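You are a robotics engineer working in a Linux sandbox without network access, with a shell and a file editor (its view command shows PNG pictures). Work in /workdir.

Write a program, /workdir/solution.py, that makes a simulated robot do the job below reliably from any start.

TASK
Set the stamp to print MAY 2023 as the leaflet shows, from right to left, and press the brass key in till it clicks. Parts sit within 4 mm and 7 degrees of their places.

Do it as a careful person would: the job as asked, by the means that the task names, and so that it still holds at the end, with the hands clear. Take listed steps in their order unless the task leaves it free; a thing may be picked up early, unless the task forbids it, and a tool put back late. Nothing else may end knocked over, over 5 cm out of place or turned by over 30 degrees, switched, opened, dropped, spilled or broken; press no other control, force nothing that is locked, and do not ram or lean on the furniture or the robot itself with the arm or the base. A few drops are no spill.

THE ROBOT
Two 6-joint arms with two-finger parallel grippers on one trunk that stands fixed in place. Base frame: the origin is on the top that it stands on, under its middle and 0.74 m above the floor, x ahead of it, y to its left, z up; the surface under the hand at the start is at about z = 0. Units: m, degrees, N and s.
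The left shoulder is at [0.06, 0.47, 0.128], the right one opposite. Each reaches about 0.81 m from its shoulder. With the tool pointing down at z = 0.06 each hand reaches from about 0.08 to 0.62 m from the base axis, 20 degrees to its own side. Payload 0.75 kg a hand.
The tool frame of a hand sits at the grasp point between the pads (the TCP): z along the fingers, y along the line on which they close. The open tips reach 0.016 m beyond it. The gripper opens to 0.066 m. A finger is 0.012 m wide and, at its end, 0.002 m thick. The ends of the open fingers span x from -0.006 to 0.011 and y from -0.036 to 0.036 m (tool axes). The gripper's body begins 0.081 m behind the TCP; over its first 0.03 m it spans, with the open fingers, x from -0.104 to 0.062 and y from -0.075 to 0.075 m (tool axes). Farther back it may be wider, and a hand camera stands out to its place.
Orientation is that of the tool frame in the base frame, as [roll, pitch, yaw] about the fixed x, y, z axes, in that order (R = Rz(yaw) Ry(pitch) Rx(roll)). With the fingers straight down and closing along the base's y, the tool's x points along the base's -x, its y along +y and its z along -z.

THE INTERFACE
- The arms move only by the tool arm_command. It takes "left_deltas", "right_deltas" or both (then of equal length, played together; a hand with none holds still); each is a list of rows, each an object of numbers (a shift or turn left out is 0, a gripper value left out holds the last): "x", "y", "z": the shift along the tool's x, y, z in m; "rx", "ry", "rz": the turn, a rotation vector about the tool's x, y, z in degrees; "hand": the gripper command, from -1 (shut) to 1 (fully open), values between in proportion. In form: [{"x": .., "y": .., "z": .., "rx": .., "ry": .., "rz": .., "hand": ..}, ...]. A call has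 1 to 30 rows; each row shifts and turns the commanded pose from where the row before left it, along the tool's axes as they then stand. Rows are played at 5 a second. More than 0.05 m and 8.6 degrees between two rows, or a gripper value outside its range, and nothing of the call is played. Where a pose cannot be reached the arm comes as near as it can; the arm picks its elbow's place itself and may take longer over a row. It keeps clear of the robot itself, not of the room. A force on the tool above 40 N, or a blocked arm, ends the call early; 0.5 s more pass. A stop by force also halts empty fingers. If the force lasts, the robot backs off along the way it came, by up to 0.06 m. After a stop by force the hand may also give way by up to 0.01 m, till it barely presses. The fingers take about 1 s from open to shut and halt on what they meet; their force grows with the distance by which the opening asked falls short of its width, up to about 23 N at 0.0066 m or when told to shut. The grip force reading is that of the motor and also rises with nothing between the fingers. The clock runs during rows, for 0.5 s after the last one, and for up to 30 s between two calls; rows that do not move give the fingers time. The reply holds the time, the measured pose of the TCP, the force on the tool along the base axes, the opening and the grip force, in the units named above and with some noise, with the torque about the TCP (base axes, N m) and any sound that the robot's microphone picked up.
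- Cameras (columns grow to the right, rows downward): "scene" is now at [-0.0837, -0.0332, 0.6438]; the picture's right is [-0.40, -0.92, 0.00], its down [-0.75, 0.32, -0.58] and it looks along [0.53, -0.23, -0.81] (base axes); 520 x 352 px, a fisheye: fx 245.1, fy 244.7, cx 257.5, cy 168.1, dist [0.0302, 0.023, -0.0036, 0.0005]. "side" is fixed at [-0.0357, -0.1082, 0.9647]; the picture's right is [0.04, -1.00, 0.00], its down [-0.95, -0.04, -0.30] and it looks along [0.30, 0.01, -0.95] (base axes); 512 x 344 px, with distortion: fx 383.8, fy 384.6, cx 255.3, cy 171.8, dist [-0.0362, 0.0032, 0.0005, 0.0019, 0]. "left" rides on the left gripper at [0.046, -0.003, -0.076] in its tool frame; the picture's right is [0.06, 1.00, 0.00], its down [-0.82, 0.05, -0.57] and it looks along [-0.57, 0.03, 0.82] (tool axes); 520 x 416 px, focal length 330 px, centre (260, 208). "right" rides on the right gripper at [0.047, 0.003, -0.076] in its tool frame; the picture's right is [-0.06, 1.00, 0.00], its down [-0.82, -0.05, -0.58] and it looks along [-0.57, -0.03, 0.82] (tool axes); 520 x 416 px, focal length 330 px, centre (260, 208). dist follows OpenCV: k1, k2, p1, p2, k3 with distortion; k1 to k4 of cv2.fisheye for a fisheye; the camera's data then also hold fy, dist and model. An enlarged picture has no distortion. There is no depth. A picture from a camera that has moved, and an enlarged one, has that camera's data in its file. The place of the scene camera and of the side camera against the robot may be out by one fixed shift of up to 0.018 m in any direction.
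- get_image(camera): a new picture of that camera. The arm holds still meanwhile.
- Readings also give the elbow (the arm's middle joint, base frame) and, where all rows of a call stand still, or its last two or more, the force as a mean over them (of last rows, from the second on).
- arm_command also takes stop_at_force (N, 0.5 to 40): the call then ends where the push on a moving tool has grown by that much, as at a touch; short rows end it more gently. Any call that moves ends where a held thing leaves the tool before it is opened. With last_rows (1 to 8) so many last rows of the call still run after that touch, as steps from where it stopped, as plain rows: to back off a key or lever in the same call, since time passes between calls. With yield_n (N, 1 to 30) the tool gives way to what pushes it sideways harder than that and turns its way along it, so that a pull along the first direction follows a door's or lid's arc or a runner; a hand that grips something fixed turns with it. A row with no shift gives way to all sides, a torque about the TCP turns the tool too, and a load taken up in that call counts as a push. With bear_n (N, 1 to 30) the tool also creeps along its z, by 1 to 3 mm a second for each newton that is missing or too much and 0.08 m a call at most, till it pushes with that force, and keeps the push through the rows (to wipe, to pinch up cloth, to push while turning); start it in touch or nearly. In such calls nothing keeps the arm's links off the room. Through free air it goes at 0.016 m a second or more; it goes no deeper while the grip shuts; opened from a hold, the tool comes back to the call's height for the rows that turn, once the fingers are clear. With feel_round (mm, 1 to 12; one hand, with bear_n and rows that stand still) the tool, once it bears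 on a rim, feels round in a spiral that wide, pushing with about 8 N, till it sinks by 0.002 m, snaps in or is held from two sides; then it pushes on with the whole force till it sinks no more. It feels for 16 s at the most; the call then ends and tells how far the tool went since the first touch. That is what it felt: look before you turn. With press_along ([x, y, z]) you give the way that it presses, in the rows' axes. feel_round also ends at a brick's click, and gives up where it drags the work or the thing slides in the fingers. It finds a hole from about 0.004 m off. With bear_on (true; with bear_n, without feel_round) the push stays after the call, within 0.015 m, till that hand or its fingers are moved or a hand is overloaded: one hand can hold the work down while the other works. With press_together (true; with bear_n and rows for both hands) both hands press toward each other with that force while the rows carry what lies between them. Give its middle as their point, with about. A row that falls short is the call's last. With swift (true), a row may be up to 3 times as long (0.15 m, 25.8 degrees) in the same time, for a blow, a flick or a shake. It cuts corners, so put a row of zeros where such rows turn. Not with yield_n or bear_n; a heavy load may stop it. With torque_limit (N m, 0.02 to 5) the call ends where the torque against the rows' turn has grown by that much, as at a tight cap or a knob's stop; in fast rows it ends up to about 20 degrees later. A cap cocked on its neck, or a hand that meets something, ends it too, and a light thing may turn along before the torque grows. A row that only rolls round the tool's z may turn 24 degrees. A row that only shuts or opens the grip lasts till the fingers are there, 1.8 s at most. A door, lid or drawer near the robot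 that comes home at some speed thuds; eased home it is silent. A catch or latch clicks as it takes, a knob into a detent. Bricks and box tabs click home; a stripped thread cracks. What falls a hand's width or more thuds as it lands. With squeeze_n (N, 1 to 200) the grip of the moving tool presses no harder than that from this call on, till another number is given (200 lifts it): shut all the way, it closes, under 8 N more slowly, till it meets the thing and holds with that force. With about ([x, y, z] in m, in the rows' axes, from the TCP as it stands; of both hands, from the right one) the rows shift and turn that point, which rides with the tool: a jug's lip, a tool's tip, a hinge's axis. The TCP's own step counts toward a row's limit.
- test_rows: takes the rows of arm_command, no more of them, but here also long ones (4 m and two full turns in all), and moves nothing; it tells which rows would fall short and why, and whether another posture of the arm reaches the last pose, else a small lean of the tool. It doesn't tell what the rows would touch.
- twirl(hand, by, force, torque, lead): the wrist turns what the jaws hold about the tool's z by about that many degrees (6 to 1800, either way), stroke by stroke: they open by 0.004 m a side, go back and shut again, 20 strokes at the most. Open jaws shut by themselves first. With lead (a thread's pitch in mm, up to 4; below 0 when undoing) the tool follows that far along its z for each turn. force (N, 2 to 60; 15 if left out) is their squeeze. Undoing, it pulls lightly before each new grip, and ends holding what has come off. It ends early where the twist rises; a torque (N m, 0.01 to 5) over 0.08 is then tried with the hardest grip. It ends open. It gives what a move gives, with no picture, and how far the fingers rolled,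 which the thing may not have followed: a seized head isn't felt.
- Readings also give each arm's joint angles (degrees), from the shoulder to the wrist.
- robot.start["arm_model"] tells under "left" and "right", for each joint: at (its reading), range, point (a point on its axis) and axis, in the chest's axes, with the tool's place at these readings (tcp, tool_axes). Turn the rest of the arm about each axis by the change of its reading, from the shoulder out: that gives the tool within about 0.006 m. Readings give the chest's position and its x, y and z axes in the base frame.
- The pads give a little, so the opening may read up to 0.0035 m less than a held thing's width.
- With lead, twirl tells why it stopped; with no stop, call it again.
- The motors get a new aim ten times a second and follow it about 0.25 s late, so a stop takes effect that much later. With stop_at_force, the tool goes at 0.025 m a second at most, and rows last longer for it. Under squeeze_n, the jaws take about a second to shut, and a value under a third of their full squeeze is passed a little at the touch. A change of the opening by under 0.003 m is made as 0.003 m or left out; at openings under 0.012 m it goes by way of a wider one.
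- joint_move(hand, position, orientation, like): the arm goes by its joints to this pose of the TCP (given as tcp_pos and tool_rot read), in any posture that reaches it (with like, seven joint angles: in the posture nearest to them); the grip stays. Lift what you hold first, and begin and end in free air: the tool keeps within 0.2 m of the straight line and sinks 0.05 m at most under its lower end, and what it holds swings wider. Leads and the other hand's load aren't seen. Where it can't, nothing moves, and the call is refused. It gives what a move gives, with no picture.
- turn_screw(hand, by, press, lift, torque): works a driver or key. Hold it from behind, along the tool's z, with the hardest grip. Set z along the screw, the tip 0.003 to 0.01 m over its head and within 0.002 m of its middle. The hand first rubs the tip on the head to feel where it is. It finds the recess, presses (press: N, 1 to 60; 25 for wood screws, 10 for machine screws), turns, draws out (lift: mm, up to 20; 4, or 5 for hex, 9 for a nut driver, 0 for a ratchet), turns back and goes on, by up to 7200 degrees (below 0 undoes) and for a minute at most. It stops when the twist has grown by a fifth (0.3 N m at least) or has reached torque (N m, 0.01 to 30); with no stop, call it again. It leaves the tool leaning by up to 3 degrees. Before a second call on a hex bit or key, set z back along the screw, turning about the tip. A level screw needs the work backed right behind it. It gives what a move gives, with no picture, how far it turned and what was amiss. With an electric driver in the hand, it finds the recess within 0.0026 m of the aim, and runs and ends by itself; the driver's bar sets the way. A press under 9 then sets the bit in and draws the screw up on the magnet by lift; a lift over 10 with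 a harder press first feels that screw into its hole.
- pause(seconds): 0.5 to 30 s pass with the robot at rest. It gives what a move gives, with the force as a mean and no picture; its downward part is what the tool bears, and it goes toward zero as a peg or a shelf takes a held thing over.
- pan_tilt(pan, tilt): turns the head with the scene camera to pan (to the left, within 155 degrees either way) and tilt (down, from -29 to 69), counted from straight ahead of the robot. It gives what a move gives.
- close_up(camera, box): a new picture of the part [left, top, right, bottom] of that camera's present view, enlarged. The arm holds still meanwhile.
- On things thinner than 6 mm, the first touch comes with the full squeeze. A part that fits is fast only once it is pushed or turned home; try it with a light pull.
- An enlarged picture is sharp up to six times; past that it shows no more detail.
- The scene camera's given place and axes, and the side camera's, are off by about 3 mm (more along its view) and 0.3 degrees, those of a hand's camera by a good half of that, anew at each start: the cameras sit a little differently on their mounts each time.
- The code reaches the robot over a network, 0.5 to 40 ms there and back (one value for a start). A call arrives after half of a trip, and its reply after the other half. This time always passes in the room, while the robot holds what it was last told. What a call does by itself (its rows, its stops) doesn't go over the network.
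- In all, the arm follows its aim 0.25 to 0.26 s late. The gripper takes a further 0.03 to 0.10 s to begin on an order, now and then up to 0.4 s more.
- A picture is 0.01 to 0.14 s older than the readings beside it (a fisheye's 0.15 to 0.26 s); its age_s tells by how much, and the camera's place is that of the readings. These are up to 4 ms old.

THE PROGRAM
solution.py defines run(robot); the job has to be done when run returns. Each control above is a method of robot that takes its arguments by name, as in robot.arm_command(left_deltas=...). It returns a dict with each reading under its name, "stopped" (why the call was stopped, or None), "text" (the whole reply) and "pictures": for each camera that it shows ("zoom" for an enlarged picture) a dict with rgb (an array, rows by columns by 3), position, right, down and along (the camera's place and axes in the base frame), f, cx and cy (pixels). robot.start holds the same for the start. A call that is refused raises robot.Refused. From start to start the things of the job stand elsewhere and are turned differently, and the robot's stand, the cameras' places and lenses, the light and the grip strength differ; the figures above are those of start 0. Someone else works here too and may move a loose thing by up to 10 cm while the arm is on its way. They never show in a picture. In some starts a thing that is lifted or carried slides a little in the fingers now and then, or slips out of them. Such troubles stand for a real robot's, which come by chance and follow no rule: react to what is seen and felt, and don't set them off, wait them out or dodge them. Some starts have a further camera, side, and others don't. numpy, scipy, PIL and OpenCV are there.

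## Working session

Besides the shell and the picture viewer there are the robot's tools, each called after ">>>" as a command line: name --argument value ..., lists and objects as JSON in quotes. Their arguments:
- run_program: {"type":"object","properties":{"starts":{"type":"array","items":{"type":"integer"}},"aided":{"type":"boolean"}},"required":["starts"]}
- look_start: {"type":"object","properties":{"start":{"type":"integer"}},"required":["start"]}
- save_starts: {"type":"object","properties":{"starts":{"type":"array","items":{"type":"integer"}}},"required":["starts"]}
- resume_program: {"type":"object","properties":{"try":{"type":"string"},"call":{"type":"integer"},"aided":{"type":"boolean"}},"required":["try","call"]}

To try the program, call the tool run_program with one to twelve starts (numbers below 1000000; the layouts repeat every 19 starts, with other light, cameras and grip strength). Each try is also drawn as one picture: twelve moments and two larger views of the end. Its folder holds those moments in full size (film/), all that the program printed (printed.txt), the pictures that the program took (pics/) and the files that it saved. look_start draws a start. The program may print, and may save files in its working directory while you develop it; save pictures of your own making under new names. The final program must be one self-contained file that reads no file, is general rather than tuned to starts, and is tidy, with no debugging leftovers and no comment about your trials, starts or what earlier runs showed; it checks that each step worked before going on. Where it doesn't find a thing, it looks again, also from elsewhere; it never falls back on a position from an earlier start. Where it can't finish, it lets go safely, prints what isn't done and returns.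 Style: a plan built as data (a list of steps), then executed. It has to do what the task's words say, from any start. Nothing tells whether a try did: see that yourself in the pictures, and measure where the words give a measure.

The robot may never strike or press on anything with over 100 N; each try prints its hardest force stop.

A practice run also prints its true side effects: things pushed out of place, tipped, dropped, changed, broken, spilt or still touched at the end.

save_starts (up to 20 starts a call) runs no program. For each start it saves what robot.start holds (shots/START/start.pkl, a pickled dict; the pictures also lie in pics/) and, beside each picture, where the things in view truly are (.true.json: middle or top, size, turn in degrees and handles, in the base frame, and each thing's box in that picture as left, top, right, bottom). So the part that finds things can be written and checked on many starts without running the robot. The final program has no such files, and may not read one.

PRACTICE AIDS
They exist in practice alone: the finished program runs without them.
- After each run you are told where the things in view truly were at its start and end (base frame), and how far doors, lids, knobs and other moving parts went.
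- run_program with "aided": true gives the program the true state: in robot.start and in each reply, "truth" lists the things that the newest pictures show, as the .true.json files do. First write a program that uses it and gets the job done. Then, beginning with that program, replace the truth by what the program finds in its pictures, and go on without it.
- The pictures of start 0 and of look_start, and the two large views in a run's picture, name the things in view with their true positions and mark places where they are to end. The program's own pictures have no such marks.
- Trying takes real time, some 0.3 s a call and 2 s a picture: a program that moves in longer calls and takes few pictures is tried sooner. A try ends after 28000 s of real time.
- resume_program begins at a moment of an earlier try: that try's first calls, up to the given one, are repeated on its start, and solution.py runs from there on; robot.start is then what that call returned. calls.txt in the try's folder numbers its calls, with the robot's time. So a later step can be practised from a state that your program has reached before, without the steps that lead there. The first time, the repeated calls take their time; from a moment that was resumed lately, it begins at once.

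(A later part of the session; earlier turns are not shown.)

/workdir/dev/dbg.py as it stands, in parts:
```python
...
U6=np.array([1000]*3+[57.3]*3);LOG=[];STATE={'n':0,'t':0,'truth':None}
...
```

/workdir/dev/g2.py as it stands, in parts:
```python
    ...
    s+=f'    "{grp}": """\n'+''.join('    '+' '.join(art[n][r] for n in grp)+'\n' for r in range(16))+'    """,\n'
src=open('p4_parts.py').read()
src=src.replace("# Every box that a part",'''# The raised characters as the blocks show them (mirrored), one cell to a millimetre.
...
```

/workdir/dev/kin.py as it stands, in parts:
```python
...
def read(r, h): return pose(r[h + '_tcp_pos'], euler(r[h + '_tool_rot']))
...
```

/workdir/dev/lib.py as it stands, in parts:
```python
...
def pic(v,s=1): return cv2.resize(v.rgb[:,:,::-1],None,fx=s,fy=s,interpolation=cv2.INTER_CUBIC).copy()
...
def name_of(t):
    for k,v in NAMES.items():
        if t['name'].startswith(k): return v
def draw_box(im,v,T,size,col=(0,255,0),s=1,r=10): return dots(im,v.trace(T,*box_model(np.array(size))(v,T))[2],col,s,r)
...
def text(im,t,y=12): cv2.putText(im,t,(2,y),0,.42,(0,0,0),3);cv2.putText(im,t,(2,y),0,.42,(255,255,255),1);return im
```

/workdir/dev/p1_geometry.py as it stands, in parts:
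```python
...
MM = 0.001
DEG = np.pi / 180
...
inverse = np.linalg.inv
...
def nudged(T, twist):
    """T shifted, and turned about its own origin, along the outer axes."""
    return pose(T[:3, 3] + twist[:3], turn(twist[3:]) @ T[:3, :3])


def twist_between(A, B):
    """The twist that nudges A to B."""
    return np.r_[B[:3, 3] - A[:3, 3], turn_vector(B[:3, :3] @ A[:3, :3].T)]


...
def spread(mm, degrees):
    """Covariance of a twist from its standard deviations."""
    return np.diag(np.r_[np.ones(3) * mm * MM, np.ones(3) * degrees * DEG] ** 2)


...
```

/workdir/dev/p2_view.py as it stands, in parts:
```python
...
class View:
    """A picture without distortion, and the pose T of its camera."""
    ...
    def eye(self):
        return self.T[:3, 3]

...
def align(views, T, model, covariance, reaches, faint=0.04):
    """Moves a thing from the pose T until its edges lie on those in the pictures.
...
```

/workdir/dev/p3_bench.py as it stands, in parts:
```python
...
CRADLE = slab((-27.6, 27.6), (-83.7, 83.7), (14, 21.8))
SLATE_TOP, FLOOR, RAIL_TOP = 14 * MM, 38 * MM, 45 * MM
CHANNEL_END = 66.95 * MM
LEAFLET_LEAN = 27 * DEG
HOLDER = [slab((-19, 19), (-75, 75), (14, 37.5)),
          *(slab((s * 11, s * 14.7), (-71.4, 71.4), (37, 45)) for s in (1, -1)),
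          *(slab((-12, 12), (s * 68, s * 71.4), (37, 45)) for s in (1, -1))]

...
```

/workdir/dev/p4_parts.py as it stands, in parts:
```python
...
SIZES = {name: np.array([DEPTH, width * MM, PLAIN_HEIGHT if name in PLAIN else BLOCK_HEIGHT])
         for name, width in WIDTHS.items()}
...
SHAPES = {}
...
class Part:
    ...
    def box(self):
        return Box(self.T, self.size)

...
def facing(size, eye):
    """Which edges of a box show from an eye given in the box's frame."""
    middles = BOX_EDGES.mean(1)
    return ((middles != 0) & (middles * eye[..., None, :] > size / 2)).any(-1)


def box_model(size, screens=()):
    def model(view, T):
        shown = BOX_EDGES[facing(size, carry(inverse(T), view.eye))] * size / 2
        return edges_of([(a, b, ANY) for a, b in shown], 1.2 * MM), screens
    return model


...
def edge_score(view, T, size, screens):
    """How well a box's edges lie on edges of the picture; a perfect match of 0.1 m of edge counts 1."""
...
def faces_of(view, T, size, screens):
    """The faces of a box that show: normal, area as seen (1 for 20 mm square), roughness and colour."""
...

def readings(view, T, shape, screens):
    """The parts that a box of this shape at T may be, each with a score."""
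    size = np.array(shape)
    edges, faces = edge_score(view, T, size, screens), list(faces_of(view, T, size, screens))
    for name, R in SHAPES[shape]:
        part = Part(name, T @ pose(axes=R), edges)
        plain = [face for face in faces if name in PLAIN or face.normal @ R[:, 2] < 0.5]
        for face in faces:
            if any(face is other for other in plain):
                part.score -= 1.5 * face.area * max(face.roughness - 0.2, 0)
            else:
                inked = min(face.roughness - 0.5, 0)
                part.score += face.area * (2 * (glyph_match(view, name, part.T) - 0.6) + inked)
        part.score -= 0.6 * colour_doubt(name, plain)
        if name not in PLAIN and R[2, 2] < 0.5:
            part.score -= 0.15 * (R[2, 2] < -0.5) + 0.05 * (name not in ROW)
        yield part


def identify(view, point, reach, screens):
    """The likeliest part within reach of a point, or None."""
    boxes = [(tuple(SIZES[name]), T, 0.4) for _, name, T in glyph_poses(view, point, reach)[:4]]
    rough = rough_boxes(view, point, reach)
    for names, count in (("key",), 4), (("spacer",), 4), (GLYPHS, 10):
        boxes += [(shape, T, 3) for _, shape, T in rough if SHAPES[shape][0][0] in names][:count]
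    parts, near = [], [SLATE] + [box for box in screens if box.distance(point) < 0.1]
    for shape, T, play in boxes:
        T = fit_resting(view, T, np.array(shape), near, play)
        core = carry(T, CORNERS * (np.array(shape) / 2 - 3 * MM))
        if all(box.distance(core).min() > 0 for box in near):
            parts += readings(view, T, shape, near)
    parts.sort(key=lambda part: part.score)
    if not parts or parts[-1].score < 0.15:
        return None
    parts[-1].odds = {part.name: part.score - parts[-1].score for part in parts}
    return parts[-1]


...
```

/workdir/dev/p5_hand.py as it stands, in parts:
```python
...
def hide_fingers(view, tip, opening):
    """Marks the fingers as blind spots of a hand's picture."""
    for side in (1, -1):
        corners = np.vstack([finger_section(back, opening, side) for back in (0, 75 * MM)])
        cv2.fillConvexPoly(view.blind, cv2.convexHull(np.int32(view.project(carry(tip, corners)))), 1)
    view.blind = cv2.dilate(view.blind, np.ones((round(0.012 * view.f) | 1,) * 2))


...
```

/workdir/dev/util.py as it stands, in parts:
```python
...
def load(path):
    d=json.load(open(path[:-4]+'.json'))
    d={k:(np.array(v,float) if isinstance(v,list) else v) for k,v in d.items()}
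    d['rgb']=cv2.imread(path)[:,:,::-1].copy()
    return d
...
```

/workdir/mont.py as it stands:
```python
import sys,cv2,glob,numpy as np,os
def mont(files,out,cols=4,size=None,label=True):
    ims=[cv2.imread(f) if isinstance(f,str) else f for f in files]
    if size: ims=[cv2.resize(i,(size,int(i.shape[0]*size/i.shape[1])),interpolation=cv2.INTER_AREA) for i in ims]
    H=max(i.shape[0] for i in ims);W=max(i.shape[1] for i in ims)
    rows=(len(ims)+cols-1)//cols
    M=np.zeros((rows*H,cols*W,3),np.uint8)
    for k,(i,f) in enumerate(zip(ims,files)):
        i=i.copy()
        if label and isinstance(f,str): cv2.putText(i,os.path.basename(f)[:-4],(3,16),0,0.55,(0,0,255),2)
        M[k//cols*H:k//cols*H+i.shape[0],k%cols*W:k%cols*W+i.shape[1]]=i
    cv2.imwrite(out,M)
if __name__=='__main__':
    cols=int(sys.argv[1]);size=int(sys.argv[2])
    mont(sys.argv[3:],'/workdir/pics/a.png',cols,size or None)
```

View /workdir/runs/019_start12/film.png

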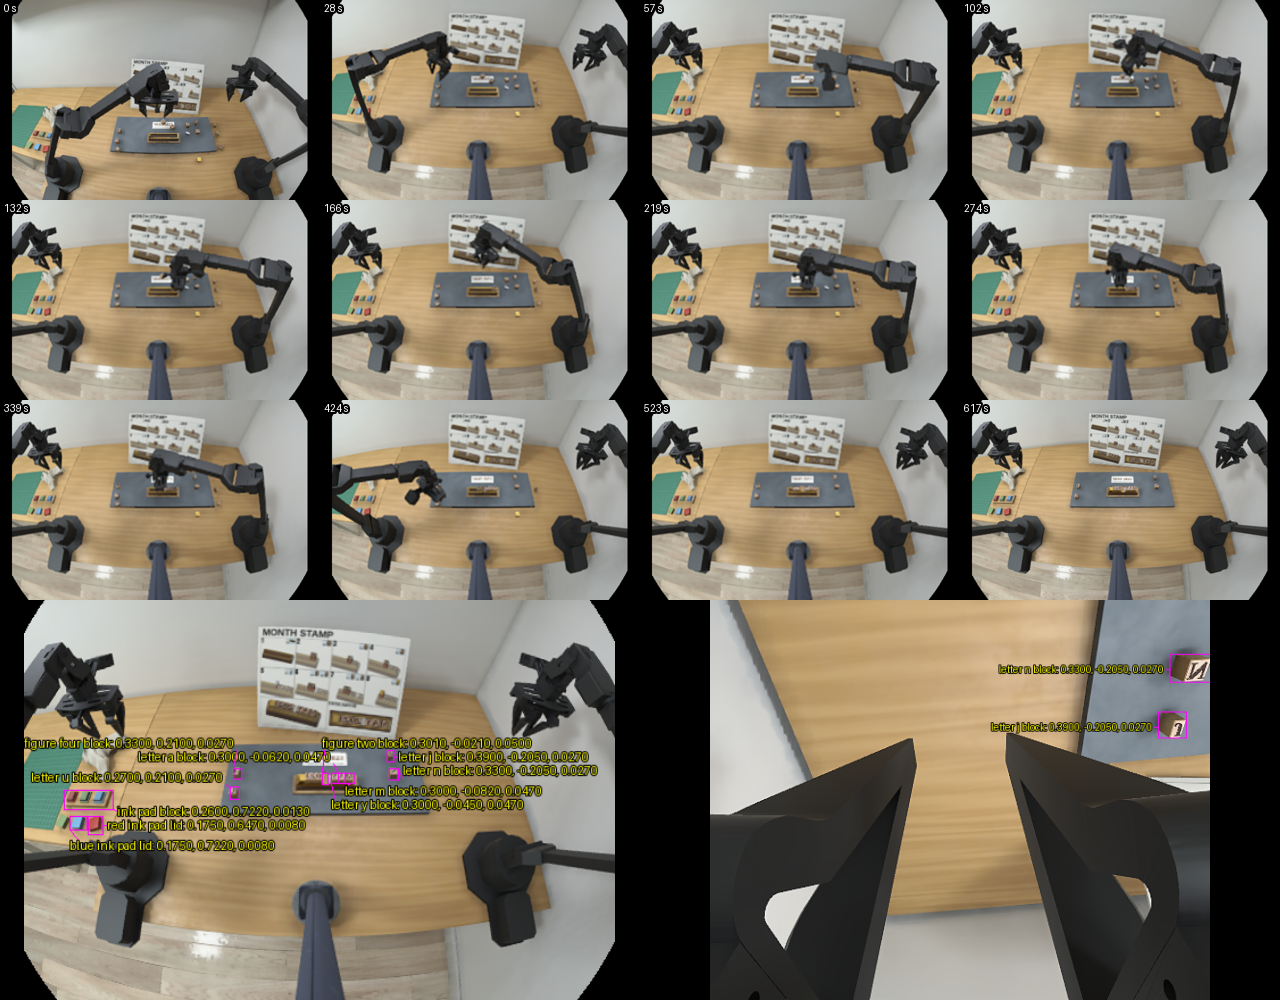

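```bash
cd /workdir/dev; cat util.py; ls ../runs/019_start12/pics | head -20; python3 - <<'E'
import pickle
L=pickle.load(open('/workdir/runs/019_start12/log.pkl','rb'))
print(len(L),[ (i,e['n'],e['held'] and e['held'][0]) for i,e in enumerate(L)])
E
```

```text
import json,cv2,numpy as np,glob,os,sys
from scipy.spatial.transform import Rotation as Rot
sys.path.insert(0,'/workdir')
from mont import mont
def load(path):
    d=json.load(open(path[:-4]+'.json'))
    d={k:(np.array(v,float) if isinstance(v,list) else v) for k,v in d.items()}
    d['rgb']=cv2.imread(path)[:,:,::-1].copy()
    return d
def camRt(p):
    R=np.array([p['right'],p['down'],p['along']]).T
    u,_,v=np.linalg.svd(R)
    return u@v,np.array(p['position'])
def proj(p,R,t,X):
    c=(np.asarray(X)-t)@R
    return c[...,:2]/c[...,2:]*p['f']+[p['cx'],p['cy']]
def rect(hx,hy,z,c=(0,0)):
    P=np.array([[-hx,-hy,z],[hx,-hy,z],[hx,hy,z],[-hx,hy,z]],float);P[:,:2]+=c
    return [(P[i],P[(i+1)%4]) for i in range(4)]
def draw(im,p,R,t,segs,col=(0,255,0),s=1):
    for a,b in segs:
        X=a+np.linspace(0,1,40)[:,None]*(b-a)
        c=(X-t)@R
        X=X[c[:,2]>0.02]
        if len(X)<2: continue
        uv=(proj(p,R,t,X)+0.5)*s-0.5
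        uv=np.clip(uv,-5000,5000)
        cv2.polylines(im,[np.round(uv*16).astype(np.int32)],False,col,1,cv2.LINE_AA,4)
import pickle
def data(run):
    d=pickle.load(open(f'/workdir/runs/{run}/data.pkl','rb'))
    for e in d['D']: e['pic']['rgb']=cv2.imdecode(e['pic']['rgb'],1)
    return d
def bgr(p): return p['rgb'][:,:,::-1].copy()
000_left.json
000_left.png
000_right.json
000_right.png
000_scene.json
000_scene.png
000_side.json
000_side.png
004_scene.json
004_scene.png
005_zoom.json
005_zoom.png
006_zoom.json
006_zoom.png
007_zoom.json
007_zoom.png
008_zoom.json
008_zoom.png
009_zoom.json
009_zoom.png
89 [(0, 16, None), (1, 20, None), (2, 23, None), (3, 26, None), (4, 30, None), (5, 33, None), (6, 37, None), (7, 40, None), (8, 44, None), (9, 47, None), (10, 51, None), (11, 54, None), (12, 66, None), (13, 73, None), (14, 81, 'M'), (15, 85, 'M'), (16, 88, 'M'), (17, 100, 'M'), (18, 104, 'M'), (19, 107, None), (20, 111, None), (21, 118, None), (22, 128, 'A'), (23, 132, 'A'), (24, 137, 'A'), (25, 143, 'A'), (26, 146, 'A'), (27, 149, None), (28, 153, None), (29, 160, None), (30, 165, 'Y'), (31, 170, 'Y'), (32, 173, 'Y'), (33, 189, 'Y'), (34, 193, 'Y'), (35, 196, None), (36, 200, None), (37, 207, None), (38, 214, 'spacer'), (39, 220, 'spacer'), (40, 225, 'spacer'), (41, 240, 'spacer'), (42, 244, 'spacer'), (43, 247, None), (44, 251, None), (45, 258, None), (46, 273, '2'), (47, 278, '2'), (48, 283, '2'), (49, 289, '2'), (50, 292, '2'), (51, 295, None), (52, 299, None), (53, 306, None), (54, 311, '0'), (55, 316, '0'), (56, 320, '0'), (57, 334, '0'), (58, 338, '0'), (59, 341, None), (60, 345, None), (61, 352, None), (62, 357, '2'), (63, 363, '2'), (64, 366, '2'), (65, 377, '2'), (66, 381, '2'), (67, 384, None), (68, 389, None), (69, 396, None), (70, 401, '3'), (71, 406, '3'),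 (72, 415, '3'), (73, 417, '3'), (74, 421, '3'), (75, 424, None), (76, 429, None), (77, 437, None), (78, 442, 'key'), (79, 447, 'key'), (80, 453, 'key'), (81, 462, None), (82, 469, None), (83, 474, 'key'), (84, 480, 'key'), (85, 483, 'key'), (86, 489, 'key'), (87, 491, 'key'), (88, 494, None)]
```

```bash
cd /workdir/dev; cat ../mont.py; cat > sh.py <<'E'
# usage: sh.py run n1 n2 ... : montage of the hand pictures with the held fit drawn
from lib import *
run=sys.argv[1]; run=_g.glob(f'/workdir/runs/{run}*')[0]
L={e['n']:e for e in pickle.load(open(run+'/log.pkl','rb'))}
ims=[]
for a in sys.argv[2:]:
    n=int(a); e=L.get(n)
    f=[x for x in _g.glob(f'{run}/pics/{n:03d}_*.png')]
    p=load(f[0]); v=View(p,e['T'] if e else None); im=pic(v,1)
    if e and e.get('fit') is not None and not os.environ.get('RAW'): draw_box(im,v,e['tip']@e['fit'],SIZES[e['held'][0]],r=8)
    if not os.environ.get('FULL'): im=cv2.resize(im[20:300,110:410],None,fx=1.4,fy=1.4,interpolation=cv2.INTER_CUBIC)
    ims.append(text(im,a))
c=int(os.environ.get('C',3))
while len(ims)%c: ims.append(ims[0]*0)
cv2.imwrite('/tmp/m.png',np.vstack([np.hstack(ims[i:i+c]) for i in range(0,len(ims),c)]))
E
python3 sh.py 019 225 240 244 247 278 283 289 292 295
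```

```text
import sys,cv2,glob,numpy as np,os
def mont(files,out,cols=4,size=None,label=True):
    ims=[cv2.imread(f) if isinstance(f,str) else f for f in files]
    if size: ims=[cv2.resize(i,(size,int(i.shape[0]*size/i.shape[1])),interpolation=cv2.INTER_AREA) for i in ims]
    H=max(i.shape[0] for i in ims);W=max(i.shape[1] for i in ims)
    rows=(len(ims)+cols-1)//cols
    M=np.zeros((rows*H,cols*W,3),np.uint8)
    for k,(i,f) in enumerate(zip(ims,files)):
        i=i.copy()
        if label and isinstance(f,str): cv2.putText(i,os.path.basename(f)[:-4],(3,16),0,0.55,(0,0,255),2)
        M[k//cols*H:k//cols*H+i.shape[0],k%cols*W:k%cols*W+i.shape[1]]=i
    cv2.imwrite(out,M)
if __name__=='__main__':
    cols=int(sys.argv[1]);size=int(sys.argv[2])
    mont(sys.argv[3:],'/workdir/pics/a.png',cols,size or None)Traceback (most recent call last):
  File "/workdir/dev/sh.py", line 3, in <module>
    run=sys.argv[1]; run=_g.glob(f'/workdir/runs/{run}*')[0]
                         ^^
NameError: name '_g' is not defined
```

View /tmp/m.png

```text
The path /tmp/m.png does not exist. Please provide a valid path.
```

```bash
cd /workdir/dev; sed -i 's/_g\.glob/glob.glob/g; s/^from lib import \*/from lib import *\nimport glob/' sh.py; python3 sh.py 019 225 240 244 247 278 283 289 292 295
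```

```text
Traceback (most recent call last):
  File "/workdir/dev/sh.py", line 10, in <module>
    p=load(f[0]); v=View(p,e['T'] if e else None); im=pic(v,1)
           ~^^^
IndexError: list index out of range
```

View /tmp/m.png

```text
The path /tmp/m.png does not exist. Please provide a valid path.
```

```bash
cd /workdir; ls runs/019_start12/pics | grep png | tr '\n' ' '; echo; head -30 runs/019_start12/calls.txt | cut -c1-150
```

```text
000_left.png 000_right.png 000_scene.png 000_side.png 004_scene.png 005_zoom.png 006_zoom.png 007_zoom.png 008_zoom.png 009_zoom.png 010_zoom.png 011_zoom.png 012_zoom.png 013_zoom.png 016_left.png 021_left.png 025_left.png 028_left.png 033_left.png 037_left.png 042_right.png 045_right.png 050_right.png 054_right.png 059_right.png 063_right.png 065_zoom.png 066_zoom.png 067_zoom.png 068_zoom.png 069_zoom.png 070_zoom.png 071_zoom.png 072_zoom.png 076_right.png 077_zoom.png 084_right.png 093_right.png 098_right.png 102_right.png 115_right.png 120_right.png 123_right.png 128_right.png 129_zoom.png 135_right.png 146_right.png 151_right.png 156_right.png 163_right.png 166_right.png 169_right.png 174_right.png 175_zoom.png 182_right.png 187_right.png 193_right.png 196_right.png 214_right.png 218_right.png 221_right.png 226_right.png 227_zoom.png 233_right.png 241_right.png 248_right.png 253_right.png 269_right.png 273_right.png 276_right.png 281_right.png 282_zoom.png 288_right.png 304_right.png 309_right.png 315_right.png 321_right.png 324_right.png 327_right.png 332_right.png 333_zoom.png 339_right.png 344_right.png 350_right.png 354_right.png 368_right.png 373_right.png 376_right.png 380_left.png 381_zoom.png 388_left.png 393_left.png 399_left.png 402_left.png 414_left.png 418_left.png 421_left.png 426_right.png 427_zoom.png 434_right.png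 439_right.png 444_right.png 454_right.png 456_right.png 460_right.png 463_right.png 468_left.png 469_zoom.png 477_right.png 482_right.png 487_right.png 494_right.png 503_right.png 504_zoom.png 511_right.png 516_right.png 522_right.png 525_right.png 531_right.png 533_right.png 537_right.png 
1 2.2 s joint_move
2 3.4 s joint_move
3 4.6 s pan_tilt
4 4.6 s get_image
5 4.7 s close_up
6 5.1 s close_up
7 5.2 s close_up
8 5.2 s close_up
9 5.3 s close_up
10 5.3 s close_up
11 5.4 s close_up
12 5.5 s close_up
13 5.5 s close_up
14 5.8 s test_rows
15 8.7 s arm_command
16 8.8 s get_image
17 8.9 s test_rows
18 13.7 s arm_command
19 18.4 s arm_command
20 18.5 s get_image
21 18.6 s test_rows
22 21.8 s arm_command
23 21.8 s get_image
24 22.0 s test_rows
25 23.8 s arm_command
26 23.8 s get_image
27 23.9 s test_rows
28 28.3 s arm_command
29 32.4 s arm_command
30 32.5 s get_image
```

```bash
cd /workdir/dev; cat > sh.py <<'E'
# usage: sh.py run n1 n2 ... : montage of the hand pictures with the held fit drawn
from lib import *
import glob
def runlog(run):
    run=glob.glob(f'/workdir/runs/{run}*')[0]
    LOG=pickle.load(open(run+'/log.pkl','rb'))
    F=sorted([f for f in glob.glob(run+'/pics/*.png') if ('left' in f[-10:] or 'right' in f[-10:]) and not os.path.basename(f).startswith('000')],key=lambda f:int(os.path.basename(f).split('_')[0]))
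    for e,f in zip(LOG,F): e['file']=f
    return {e['n']:e for e in LOG}
def view_of(e):
    v=View(load(e['file']),e['T']); hide_fingers(v,e['tip'],e['opening'])
    if e['tint'] is not None: v.log-=e['tint']
    return v
def grid_out(ims,c,out='/tmp/m.png'):
    while len(ims)%c: ims.append(ims[0]*0)
    cv2.imwrite(out,np.vstack([np.hstack(ims[i:i+c]) for i in range(0,len(ims),c)]))
if __name__=='__main__':
    L=runlog(sys.argv[1]);ims=[]
    for a in sys.argv[2:]:
        e=L[min(L,key=lambda n:abs(n-int(a)))]; v=view_of(e); im=pic(v,1)
        if e.get('fit') is not None and not os.environ.get('RAW'): draw_box(im,v,e['tip']@e['fit'],SIZES[e['held'][0]],r=8)
        if not os.environ.get('FULL'): im=cv2.resize(im[60:340,110:410],None,fx=1.4,fy=1.4,interpolation=cv2.INTER_CUBIC)
        ims.append(text(im,str(e['n'])))
    grid_out(ims,int(os.environ.get('C',3)))
E
python3 sh.py 019 225 240 244 247 278 283 289 292 295
```

```text
(no output)
```

View /tmp/m.png

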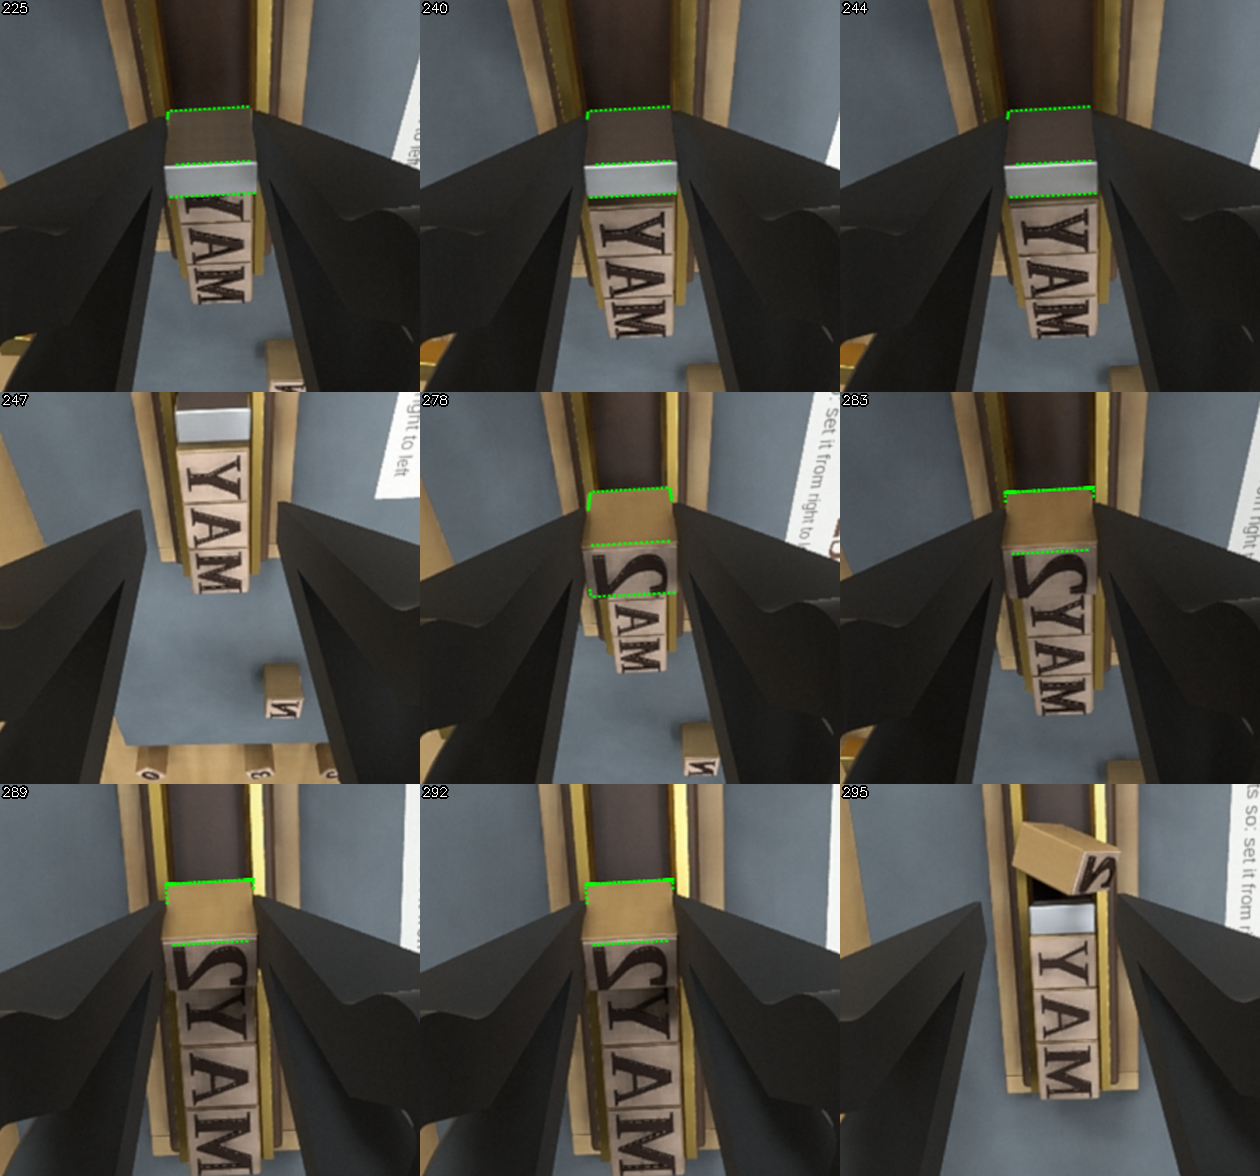

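```bash
cd /workdir/dev; python3 - <<'E'
import re
def sub(f,a,b):
    s=open(f).read(); assert s.count(a)==1,(f,a,s.count(a)); open(f,'w').write(s.replace(a,b))
sub('p3_bench.py','SLATE_TOP, FLOOR, RAIL_TOP = 14 * MM, 38 * MM, 45 * MM','SLATE_TOP, FLOOR, RAIL_TOP = 14 * MM, 34 * MM, 45 * MM')
sub('p3_bench.py','(14, 37.5))','(14, 34))')
sub('p3_bench.py','(-71.4, 71.4), (37, 45))','(-71.4, 71.4), (34, 45))')
sub('p3_bench.py','(s * 68, s * 71.4), (37, 45))','(s * 68, s * 71.4), (34, 45))')
sub('p4_parts.py','''def readings(view, T, shape, screens):
    """The parts that a box of this shape at T may be, each with a score."""
    size = np.array(shape)
    edges, faces = edge_score(view, T, size, screens), list(faces_of(view, T, size, screens))
    for name, R in SHAPES[shape]:
''','''def readings(view, T, size, options, screens):
    """Scores a box at T as each of the options, which are a part's name and its square turn in the box."""
    edges, faces = edge_score(view, T, size, screens), list(faces_of(view, T, size, screens))
    for name, R in options:
''')
sub('p4_parts.py','parts += readings(view, T, shape, near)','parts += readings(view, T, np.array(shape), SHAPES[shape], near)')
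sub('p4_parts.py','''def identify(''','''def scored(view, name, T, screens=()):
    """The named part at T, with a score for how well the picture bears that out."""
    return next(readings(view, T, SIZES[name], [(name, np.eye(3))], screens))


def identify(''')
sub('p4_parts.py','''    return ((middles != 0) & (middles * eye[..., None, :] > size / 2)).any(-1)''','''    graze = 0.05 * np.linalg.norm(eye, axis=-1)[..., None, None]
    return ((middles != 0) & (middles * eye[..., None, :] > size / 2 + graze)).any(-1)''')
E
cat > h1.py <<'E'
from sh import *
L=runlog('019')
for n,e in L.items():
    if not e['held']: continue
    v=view_of(e); v.T=inverse(e['tip'])@v.T
    name,T0=e['held']
    if n in (289,292): T0=L[283]['held'][1]
    model, doubt = box_model(SIZES[name]), spread([2, 0.3, 2], [0.7, 5, 0.7])
    def refit(x,z,a):
        T=align([v], nudged(T0, np.array([x * MM, 0, z * MM, 0, a * DEG, 0])), model, doubt, [6, 4, 2, 2]).T
        return scored(v,name,T)
    t=time.time()
    near=refit(0,0,0)
    W=sorted([refit(*k) for k in itertools.product((-9,-6,-3,0,3,6,9),(-9,-6,-3,0,3,6,9),(-24,-12,0,12,24))],key=lambda p:-p.score)
    d=lambda p:(twist_between(T0,p.T)*U6)[[0,2,4]]
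    far=[p for p in W if np.linalg.norm((d(p)-d(near))*[1,1,.5])>3.5][0]
    print(n,name,f'near {near.score:.2f} e{edge_score(v,near.T,near.size,()):.2f}',d(near).round(1),f'best {W[0].score:.2f}',d(W[0]).round(1),f'far {far.score:.2f}',d(far).round(1),round(time.time()-t,1))
E
python3 h1.py
```

```text
81 M near 0.83 e0.47 [-1.8  0.9  0.2] best 0.83 [-1.8  0.9  0.2] far 0.61 [-0.4 -2.6 -0.7] 1.7
85 M near 1.00 e0.48 [ 1.3 -1.8 -1.7] best 1.00 [ 1.4 -2.  -1.8] far 0.85 [-0.3  0.8  2.6] 1.6
88 M near 1.05 e0.53 [ 0.1 -0.2  0. ] best 1.05 [ 0.  -0.   0.1] far 0.89 [-1.5  2.4  4.3] 1.6
100 M near 1.03 e0.50 [-0.1  0.1 -0.2] best 1.03 [-0.1  0.1 -0.2] far 0.82 [-1.6  2.5  4. ] 1.6
104 M near 1.04 e0.52 [-0.1  0.1  0. ] best 1.04 [-0.1  0.1  0. ] far 0.79 [-4.5  5.  -7.1] 1.7
128 A near 0.56 e0.24 [-0.3  2.2  1.3] best 0.88 [-0.7  4.9 -1.5] far 0.75 [-2.6  8.2  3.3] 1.8
132 A near 0.99 e0.48 [ 0.1 -0.   0.6] best 0.99 [ 0.1 -0.   0.6] far 0.86 [ 1.7 -3.8 -0.3] 1.6
137 A near 0.99 e0.48 [ 0.3 -0.7 -0.1] best 0.99 [ 0.3 -0.7 -0.1] far 0.82 [ 1.9 -4.6 -1. ] 1.6
143 A near 1.05 e0.55 [-0.1  0.1 -0.2] best 1.05 [-0.1  0.1 -0.2] far 0.85 [-3.   3.5 -4.5] 1.6
146 A near 1.00 e0.50 [-0.2  0.4  0. ] best 1.00 [-0.2  0.4  0. ] far 0.89 [ 1.7 -4.2 -1.1] 1.6
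165 Y near 0.58 e0.27 [-1.  -1.2 -1.7] best 0.60 [-2.4  1.1  1.3] far 0.44 [-3.6  3.2  4.3] 2.4
170 Y near 0.80 e0.39 [0.1 0.  1.5] best 0.86 [ 2.2 -3.4 -2.7] far 0.86 [ 2.2 -3.4 -2.7] 2.8
173 Y near 0.81 e0.40 [ 0.1 -0.2 -0. ] best 0.88 [ 1.9 -3.1 -4.1] far 0.88 [ 1.9 -3.1 -4.1] 2.5
189 Y near 0.77 e0.38 [-0.3  0.8 -0.1] best 0.89 [ 1.6 -2.5 -4.1] far 0.89 [ 1.6 -2.5 -4.1] 2.2
193 Y near 0.87 e0.46 [ 0.4 -1.  -0.4] best 0.87 [ 0.2 -0.6 -0.2] far 0.77 [-4.6  4.1 -8.6] 2.0
214 spacer near 0.29 e0.34 [-1.4  0.1 -0.5] best 0.29 [-1.4  0.1 -0.5] far 0.18 [-5.6  5.8 -4.2] 2.8
220 spacer near 0.01 e0.39 [ 0.5 -0.9 -1.1] best 0.02 [ 0.7 -1.3 -1.4] far -0.03 [ 2.2 -4.3 -2.5] 1.9
225 spacer near 0.10 e0.48 [ 0.7 -1.3 -0.5] best 0.11 [ 1.3 -2.6 -1.2] far 0.01 [-0.9  1.3  4.2] 2.8
240 spacer near 0.27 e0.53 [ 0.5 -1.1 -0.5] best 0.27 [ 0.6 -1.2 -0.6] far 0.18 [-2.2  3.8  5.2] 2.2
244 spacer near 0.27 e0.53 [-0.   0.1 -0. ] best 0.28 [-0.4  0.8  0.4] far 0.19 [-2.8  5.   5.7] 2.7
273 2 near 0.48 e0.17 [-0.9  0.9 -0.7] best 0.61 [-1.7  3.5 -1.3] far 0.55 [-3.   5.7  1.6] 3.3
278 2 near 0.62 e0.35 [ 0.5 -0.5 -2.1] best 0.75 [ 2.4 -4.7 -3.4] far 0.75 [ 2.4 -4.7 -3.4] 2.9
283 2 near 0.71 e0.38 [ 0.6 -1.4 -0.5] best 0.74 [ 1.2 -2.8 -1. ] far 0.65 [ 2.5 -5.5 -1.8] 3.0
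289 2 near 0.72 e0.41 [ 1.1 -2.3 -1. ] best 0.74 [ 1.5 -3.2 -1.4] far 0.56 [-1.3  1.6  4.8] 2.9
292 2 near 0.75 e0.45 [ 1.3 -2.8 -1.2] best 0.77 [ 1.6 -3.3 -1.5] far 0.57 [-1.3  1.6  4.8] 3.4
311 0 near 0.56 e0.31 [-1.  -0.6 -2.9] best 0.64 [-2.   0.9 -0.3] far 0.50 [-3.3  3.2  2.8] 2.6
316 0 near 0.59 e0.31 [ 0.8 -1.  -1.4] best 0.75 [ 1.9 -3.6 -2.2] far 0.74 [ 2.2 -4.2 -2.4] 1.6
320 0 near 0.78 e0.45 [-0.   0.  -0.1] best 0.78 [-0.   0.  -0.1] far 0.64 [-2.   3.4  4.7] 1.6
334 0 near 0.68 e0.39 [ 0.1 -0.3 -0.3] best 0.68 [ 0.1 -0.3 -0.3] far 0.58 [-5.2  5.8 -7.3] 2.2
338 0 near 0.72 e0.44 [-0.1  0.2 -0. ] best 0.72 [-0.1  0.2 -0. ] far 0.61 [-1.9  3.4  3.8] 2.2
357 2 near 0.64 e0.28 [-0.3  1.6 -2. ] best 0.67 [-0.8  2.6 -1.3] far 0.58 [-2.   5.3  0.1] 2.9
363 2 near 0.73 e0.35 [ 0.8 -1.1 -0.2] best 0.74 [ 1.1 -1.8 -0.5] far 0.57 [ 2.7 -5.7 -1.5] 2.9
366 2 near 0.81 e0.44 [ 0.5 -1.1 -0.2] best 0.81 [ 0.5 -1.1 -0.2] far 0.65 [ 2.5 -6.2 -1.6] 3.0
377 2 near 0.82 e0.47 [ 0.2 -0.7 -0.3] best 0.82 [ 0.2 -0.7 -0.3] far 0.57 [-2.1  3.6  4.9] 2.8
381 2 near 0.75 e0.42 [-0.3  0.8  0.1] best 0.75 [-0.3  0.8  0.1] far 0.56 [-5.5  7.3 -7.7] 2.2
401 3 near 0.56 e0.27 [-0.4  0.3 -0.3] best 0.61 [ 1.  -2.2 -2.8] far 0.54 [-2.2  3.6  3.2] 1.6
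406 3 near 0.67 e0.38 [ 0.7 -1.5 -0.1] best 0.67 [ 0.7 -1.5 -0.1] far 0.63 [-2.1  3.4  5.7] 1.6
415 3 near 0.67 e0.41 [-0.3  0.6  0. ] best 0.67 [-0.3  0.6  0. ] far 0.51 [-1.8  4.   1.1] 1.6
417 3 near 0.63 e0.42 [-0.1  0.2 -0.2] best 0.63 [-0.1  0.2 -0.2] far 0.55 [-5.7  6.5 -8.3] 2.0
421 3 near 0.64 e0.43 [-0.   0.1 -0.1] best 0.64 [-0.   0.1 -0.1] far 0.55 [ -7.6   3.3 -21.7] 2.5
442 key near 0.49 e0.49 [-1.6 -0.8 -1.4] best 0.49 [-1.6 -0.8 -1.4] far 0.32 [-3.2  2.6 -3.7] 2.1
447 key near 0.18 e0.60 [-0.9  2.1 -0.7] best 0.18 [-0.9  2.1 -0.7] far -0.02 [-0.5 -0.7 -5.7] 1.5
453 key near 0.18 e0.60 [-0.2  0.4 -0.2] best 0.18 [-0.1  0.3 -0. ] far -0.09 [ 0.5 -3.  -4.9] 1.5
474 key near 0.50 e0.51 [-1.1  1.5 -0.9] best 0.53 [-1.5  2.4 -0.8] far 0.50 [-2.9  4.6  2.7] 1.6
480 key near 0.29 e0.39 [ 0.6 -0.7  0.7] best 0.36 [ 1.2 -2.9  2.8] far 0.32 [-1.   2.2  4.3] 1.5
483 key near 0.38 e0.46 [-0.2  0.6  0.3] best 0.39 [-1.1  2.5  0.8] far 0.36 [ 1.5 -2.4 -3.4] 1.8
489 key near 0.38 e0.50 [-0.5 -0.3 -2.5] best 0.39 [ 1.  -2.8 -5.9] far 0.39 [ 1.3 -3.5 -6.1] 1.8
491 key near 0.35 e0.53 [-0.1 -1.3 -3.2] best 0.40 [-0.4  0.1 -5.7] far 0.38 [ 1.8 -4.6 -6.6] 3.0
```

```bash
cd /workdir; head -c 2500 truth.txt; echo; python3 - <<'E'
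import pickle,json,glob
f=sorted(glob.glob('/workdir/shots/0/pics/*scene*.true.json'))[0]
d=json.load(open(f))
for t in (d if isinstance(d,list) else d['things']):
    if 'key' in t['name'] or 'holder' in t['name']: print(t)
s=pickle.load(open('/workdir/shots/0/start.pkl','rb')); print(s.keys())
E
```

```text
--- 0 [0.3373, 0.1084, 0.2314] [0.3535, -0.2239, 0.2324] [-0.0837 -0.0332  0.6438] [-23.5, 54.4]
    m(0.233 0.006 0.027|-63) a(0.369 0.053 0.027|33) y(0.253 -0.071 0.027|169) spacer(0.456 -0.035 0.005|-33 T90) two(0.428 0.118 0.027|-134) zero(0.279 -0.386 0.013|-94) two(0.186 0.097 0.013|53) three(0.391 -0.068 0.027|161) key(0.451 -0.210 0.007|-179 T90) holder(0.300 -0.075 0.030|-90) slate(0.330 -0.075 0.011|-90) leaflet(0.605 -0.064 0.133|-89)
--- 1 [0.2826, 0.0679, 0.2757] [0.3417, -0.2409, 0.2327] [-0.073   0.0039  0.6484] [2.6, 51.3]
    m(0.329 0.049 0.027|-128) a(0.158 -0.142 0.027|-30) y(0.121 -0.170 0.027|22) spacer(0.315 0.152 0.025|-7) two(0.219 0.122 0.027|-84) zero(0.082 0.061 0.007|40 T90) two(0.248 0.066 0.027|158) three(0.284 0.123 0.027|69) key(0.259 -0.312 0.010|-87 T90) leaflet(0.458 -0.037 0.133|-89) holder(0.200 -0.025 0.030|-90) slate(0.230 -0.025 0.011|-90)
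--- 2 [0.2896, 0.0229, 0.2594] [0.3899, -0.2742, 0.2323] [-0.0643 -0.0168  0.6636] [-9.9, 41.8]
    m(0.365 -0.089 0.027|-43) a(0.190 0.231 0.009|-80 T90) y(0.398 -0.051 0.027|-171) spacer(0.266 0.262 0.005|177 T90) two(0.189 -0.126 0.013|41) zero(0.433 0.027 0.027|161) two(0.254 -0.117 0.027|-75) three(0.222 -0.188 0.027|67) key(0.308 -0.126 0.021|-61 T90) holder(0.300 -0.025 0.030|-90) slate(0.330 -0.025 0.011|-90) leaflet(0.598 0.011 0.133|-91)
--- 3 [0.3967, 0.4706, 0.2565] [0.3587, -0.4048, 0.2591] [-0.0971 -0.0411  0.6355] [-33.1, 60.3]
   NOYAW {'name': 'cloth', 'centre': [0.436, 0.725, 0.019], 'corners': [[0.328, 0.659, 0.022], [0.5, 0.646, 0.005], [0.459, 0.814, 0.029], [0.407, 0.815, 0.001]], 'top_z': 0.052, 'own_corners': [[0.516, 0.715, 0.001], [0.472, 0.634, 0.003], [0.328, 0.659, 0.022], [0.461, 0.782, 0.003]], 'lies_open': 0.23, 'box': [-28, 216, 20, 277]}
    m(0.202 -0.080 0.013|156) a(0.424 0.168 0.027|141) y(0.432 0.001 0.027|-129) spacer(0.408 -0.110 0.025|-17) two(0.319 -0.323 0.013|-123) zero(0.379 0.010 0.027|-17) two(0.379 -0.047 0.027|81) three(0.465 -0.193 0.010|-70 T90) key(0.222 -0.205 0.021|154 T90) lid(0.175 0.647 0.008|-73) pad(0.260 0.722 0.013|-90)
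--- 4 [0.3961, 0.4709, 0.2049] [0.2893, -0.3029, 0.3192] [-0.0842 -0.0293  0.6416] [-21.2, 55.9]
   NOYAW {'name': 'cloth', 'centre': [0.286, 0.725, 0.019], 'corners': [[0.178, 0.659, 0.022], [0.35, 0.646, 0.005], [0.309, 0.814, 0.029], [0.257, 0.815, 0.001]], 'top_z': 0.052, 'own_corners': [[0.366, 0.715, 0.001], [0.322, 0.634, 0.003], [0.178, 0.659, 0.022], [0.311, 0.782, 0.003]], 'lies_open': 0.23, 'b
{'name': 'locking key', 'centre': [0.451, -0.21, 0.007], 'size': [0.014, 0.02, 0.021], 'yaw': -179.0, 'tilt': 90, 'foot_top_z': [0.0, 0.014]}
{'name': 'type holder', 'centre': [0.3, -0.075, 0.03], 'size': [0.15, 0.038, 0.031], 'yaw': -90.0, 'tilt': 0, 'foot_top_z': [0.014, 0.045], 'box': [191, 175, 243, 206]}
dict_keys(['stopped', 'text', 't', 'left_tcp_pos', 'left_tool_rot', 'left_contact_force', 'left_moment', 'left_opening', 'left_grasp_force', 'left_joint angles', 'left_elbow', 'right_tcp_pos', 'right_tool_rot', 'right_contact_force', 'right_moment', 'right_opening', 'right_grasp_force', 'right_joint angles', 'right_elbow', 'chest position', 'chest axes', 'head pan, tilt', 'pictures', 'arm_model'])
```

```bash
cd /workdir/dev; cat > lay.py <<'E'
import json,glob,sys
from lib import name_of
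for s in map(int,sys.argv[1:] or range(19)):
    T={}
    for f in sorted(glob.glob(f'/workdir/shots/{s}/pics/*.true.json')):
        d=json.load(open(f))
        for t in (d if isinstance(d,list) else d['things']): T[(t['name'],tuple(t['centre']))]=t
    h=[t['centre'] for t in T.values() if 'four' in t['name']][0]
    print(s,f'H({h[0]*1e3-30:.0f},{h[1]*1e3-235:.0f})',' '.join(f"{name_of(t)[:2]}{'~' if t.get('tilt',0)>30 else ''}({t['centre'][0]*1e3:.0f},{t['centre'][1]*1e3:.0f})" for t in T.values() if name_of(t) and name_of(t) not in 'JNU4'))
E
python3 lay.py
```

```text
0 H(300,-75) M(233,6) A(369,53) Y(253,-71) sp~(456,-35) 2(428,118) 0(279,-386) 2(186,97) 3(391,-68) ke~(451,-210)
1 H(200,-25) M(329,49) A(158,-142) Y(121,-170) sp(315,152) 2(219,122) 0~(82,61) 2(248,66) 3(284,123) ke~(259,-312)
2 H(300,-25) M(365,-89) A~(190,231) Y(398,-51) sp~(266,262) 2(189,-126) 0(433,27) 2(254,-117) 3(222,-188) ke~(308,-126)
3 H(300,-25) M(202,-80) A(424,168) Y(432,1) sp(408,-110) 2(319,-323) 0(379,10) 2(379,-47) 3~(465,-193) ke~(222,-205)
4 H(150,-25) M(96,-48) A(282,-141) Y(225,-264) sp(83,-95) 2(254,-90) 0(251,-16) 2(274,29) 3(215,16) ke~(308,-191)Traceback (most recent call last):
  File "/workdir/dev/lay.py", line 8, in <module>
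    h=[t['centre'] for t in T.values() if 'four' in t['name']][0]
      ~~~~~~~~~~~~~~~~~~~~~~~~~~~~~~~~~~~~~~~~~~~~~~~~~~~~~~~~^^^
IndexError: list index out of range
```

```bash
cd /workdir/dev; sed -i "s/h=\[t\['centre'\] for t in T.values() if 'four' in t\['name'\]\]\[0\]/h=([t['centre'] for t in T.values() if 'four' in t['name']]+[[t['centre'][0]+.03,t['centre'][1]+.235] for t in T.values() if 'type holder' in t['name']]+[[0,0]])[0]/" lay.py; python3 lay.py $(seq 5 18)
```

```text
5 H(300,-75) M~(189,-28) A(396,132) Y(227,-228) sp(390,-88) 2(432,-33) 0(432,-139) 2(266,54) 3(207,-285) ke~(269,-385)
6 H(200,-25) M(331,135) A~(93,89) Y(137,-353) sp(268,102) 2(176,115) 0(330,53) 2(270,207) 3(307,-94) ke~(227,-331)
7 H(300,-25) M(411,152) A(385,-103) Y(338,-160) sp(297,110) 2~(180,-69) 0~(466,-115) 2(365,159) 3(437,107) ke~(185,-155)
8 H(200,-25) M(325,46) A(245,-140) Y(334,-63) sp(326,108) 2(132,134) 0(292,-322) 2(145,178) 3(125,-3) ke~(328,-205)
9 H(250,-25) M~(146,235) A(381,159) Y(144,-111) sp(363,-36) 2(273,-245) 0(348,-122) 2(383,42) 3(204,10) ke~(183,-89)
10 H(250,-25) M(190,-22) A(340,-109) Y(339,-279) sp(365,28) 2~(132,-226) 0(293,40) 2(194,-67) 3(156,-279) ke~(156,-183)
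11 H(250,-75) M(194,37) A(136,-210) Y(154,-44) sp(401,130) 2~(127,-104) 0(354,-338) 2(386,-70) 3(358,-119) ke~(157,-315)
12 H(300,-25) M(363,-73) A(396,-24) Y(373,-156) sp(321,-150) 2(377,-326) 0(236,-321) 2(225,199) 3(320,-322) ke~(180,-195)
13 H(200,-25) M(274,-121) A(137,235) Y(307,-241) sp~(90,-77) 2(89,-203) 0~(149,-321) 2(209,83) 3(174,-124) ke~(130,-131)
14 H(200,-75) M(301,-86) A~(375,-200) Y~(88,-39) sp(272,27) 2~(278,-362) 0~(361,-153) 2~(104,107) 3~(378,82) ke~(193,-387)
15 H(300,-25) M(200,128) A~(249,265) Y(234,23) sp(389,184) 2(430,-117) 0(387,-267) 2(277,-134) 3(241,68) ke~(434,-66)
16 H(200,-25) M(200,-153) A(306,18) Y(130,11) sp~(362,-35) 2~(84,-308) 0(245,54) 2(304,-84) 3~(371,-215) ke~(294,-263)
17 H(200,-25) M(300,41) A~(93,-21) Y~(353,-82) sp(275,-5) 2~(190,-320) 0~(375,-187) 2(160,-149) 3(184,-222) ke~(128,-287)
18 H(300,-25) M(413,129) A(379,90) Y(286,-130) sp(226,-62) 2(364,43) 0(191,-296) 2(266,98) 3~(187,108) ke~(203,-174)
```

```bash
cd /workdir; ls runs/019_start12 runs/019_start12/film; ls; grep -h -o '"name": "locking key[^}]*}' -r shots/*/pics/*.true.json | sort | uniq | cut -c1-200 | head -24
```

```text
runs/019_start12:
calls.txt
film
film.png
log.pkl
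pics
printed.txt
solution.py

runs/019_start12/film:
00_0s.png
01_28s.png
02_57s.png
03_102s.png
04_132s.png
05_166s.png
06_219s.png
07_274s.png
08_339s.png
09_424s.png
10_523s.png
11_617s.png
dev
mont.py
pics
runs
shots
solution.py
start0
truth.txt
"name": "locking key", "centre": [0.128, -0.287, 0.021], "size": [0.014, 0.02, 0.021], "yaw": -102.0, "tilt": 90, "foot_top_z": [0.014, 0.028], "box": [351, 163, 362, 174]}
"name": "locking key", "centre": [0.128, -0.287, 0.021], "size": [0.014, 0.02, 0.021], "yaw": -102.0, "tilt": 90, "foot_top_z": [0.014, 0.028], "box": [381, 187, 392, 198]}
"name": "locking key", "centre": [0.128, -0.287, 0.021], "size": [0.014, 0.02, 0.021], "yaw": -102.0, "tilt": 90, "foot_top_z": [0.014, 0.028]}
"name": "locking key", "centre": [0.13, -0.131, 0.021], "size": [0.014, 0.02, 0.021], "yaw": 76.0, "tilt": 90, "foot_top_z": [0.014, 0.028], "box": [287, 183, 295, 192]}
"name": "locking key", "centre": [0.13, -0.131, 0.021], "size": [0.014, 0.02, 0.021], "yaw": 76.0, "tilt": 90, "foot_top_z": [0.014, 0.028], "box": [307, 258, 318, 269]}
"name": "locking key", "centre": [0.13, -0.131, 0.021], "size": [0.014, 0.02, 0.021], "yaw": 76.0, "tilt": 90, "foot_top_z": [0.014, 0.028]}
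"name": "locking key", "centre": [0.156, -0.183, 0.007], "size": [0.014, 0.02, 0.021], "yaw": -110.0, "tilt": 90, "foot_top_z": [0.0, 0.014], "box": [331, 224, 341, 235]}
"name": "locking key", "centre": [0.156, -0.183, 0.007], "size": [0.014, 0.02, 0.021], "yaw": -110.0, "tilt": 90, "foot_top_z": [0.0, 0.014], "box": [337, 181, 347, 191]}
"name": "locking key", "centre": [0.156, -0.183, 0.007], "size": [0.014, 0.02, 0.021], "yaw": -110.0, "tilt": 90, "foot_top_z": [0.0, 0.014]}
"name": "locking key", "centre": [0.157, -0.315, 0.007], "size": [0.014, 0.02, 0.021], "yaw": -177.0, "tilt": 90, "foot_top_z": [0.0, 0.014], "box": [313, 215, 322, 224]}
"name": "locking key", "centre": [0.157, -0.315, 0.007], "size": [0.014, 0.02, 0.021], "yaw": -177.0, "tilt": 90, "foot_top_z": [0.0, 0.014], "box": [356, 165, 366, 174]}
"name": "locking key", "centre": [0.157, -0.315, 0.007], "size": [0.014, 0.02, 0.021], "yaw": -177.0, "tilt": 90, "foot_top_z": [0.0, 0.014]}
"name": "locking key", "centre": [0.18, -0.195, 0.007], "size": [0.014, 0.02, 0.021], "yaw": -7.0, "tilt": 90, "foot_top_z": [0.0, 0.014], "box": [269, 238, 278, 248]}
"name": "locking key", "centre": [0.18, -0.195, 0.007], "size": [0.014, 0.02, 0.021], "yaw": -7.0, "tilt": 90, "foot_top_z": [0.0, 0.014], "box": [324, 276, 334, 286]}
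"name": "locking key", "centre": [0.18, -0.195, 0.007], "size": [0.014, 0.02, 0.021], "yaw": -7.0, "tilt": 90, "foot_top_z": [0.0, 0.014]}
"name": "locking key", "centre": [0.183, -0.089, 0.021], "size": [0.014, 0.02, 0.021], "yaw": 157.0, "tilt": 90, "foot_top_z": [0.014, 0.028], "box": [215, 213, 222, 223]}
"name": "locking key", "centre": [0.183, -0.089, 0.021], "size": [0.014, 0.02, 0.021], "yaw": 157.0, "tilt": 90, "foot_top_z": [0.014, 0.028], "box": [266, 194, 278, 207]}
"name": "locking key", "centre": [0.183, -0.089, 0.021], "size": [0.014, 0.02, 0.021], "yaw": 157.0, "tilt": 90, "foot_top_z": [0.014, 0.028]}
"name": "locking key", "centre": [0.185, -0.155, 0.007], "size": [0.014, 0.02, 0.021], "yaw": 89.0, "tilt": 90, "foot_top_z": [0.0, 0.014], "box": [290, 226, 303, 239]}
"name": "locking key", "centre": [0.185, -0.155, 0.007], "size": [0.014, 0.02, 0.021], "yaw": 89.0, "tilt": 90, "foot_top_z": [0.0, 0.014], "box": [361, 179, 370, 189]}
"name": "locking key", "centre": [0.185, -0.155, 0.007], "size": [0.014, 0.02, 0.021], "yaw": 89.0, "tilt": 90, "foot_top_z": [0.0, 0.014]}
"name": "locking key", "centre": [0.193, -0.387, 0.007], "size": [0.014, 0.02, 0.021], "yaw": -17.0, "tilt": 90, "foot_top_z": [0.0, 0.014], "box": [387, 182, 397, 192]}
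"name": "locking key", "centre": [0.193, -0.387, 0.007], "size": [0.014, 0.02, 0.021], "yaw": -17.0, "tilt": 90, "foot_top_z": [0.0, 0.014], "box": [393, 159, 401, 168]}
"name": "locking key", "centre": [0.193, -0.387, 0.007], "size": [0.014, 0.02, 0.021], "yaw": -17.0, "tilt": 90, "foot_top_z": [0.0, 0.014]}
```

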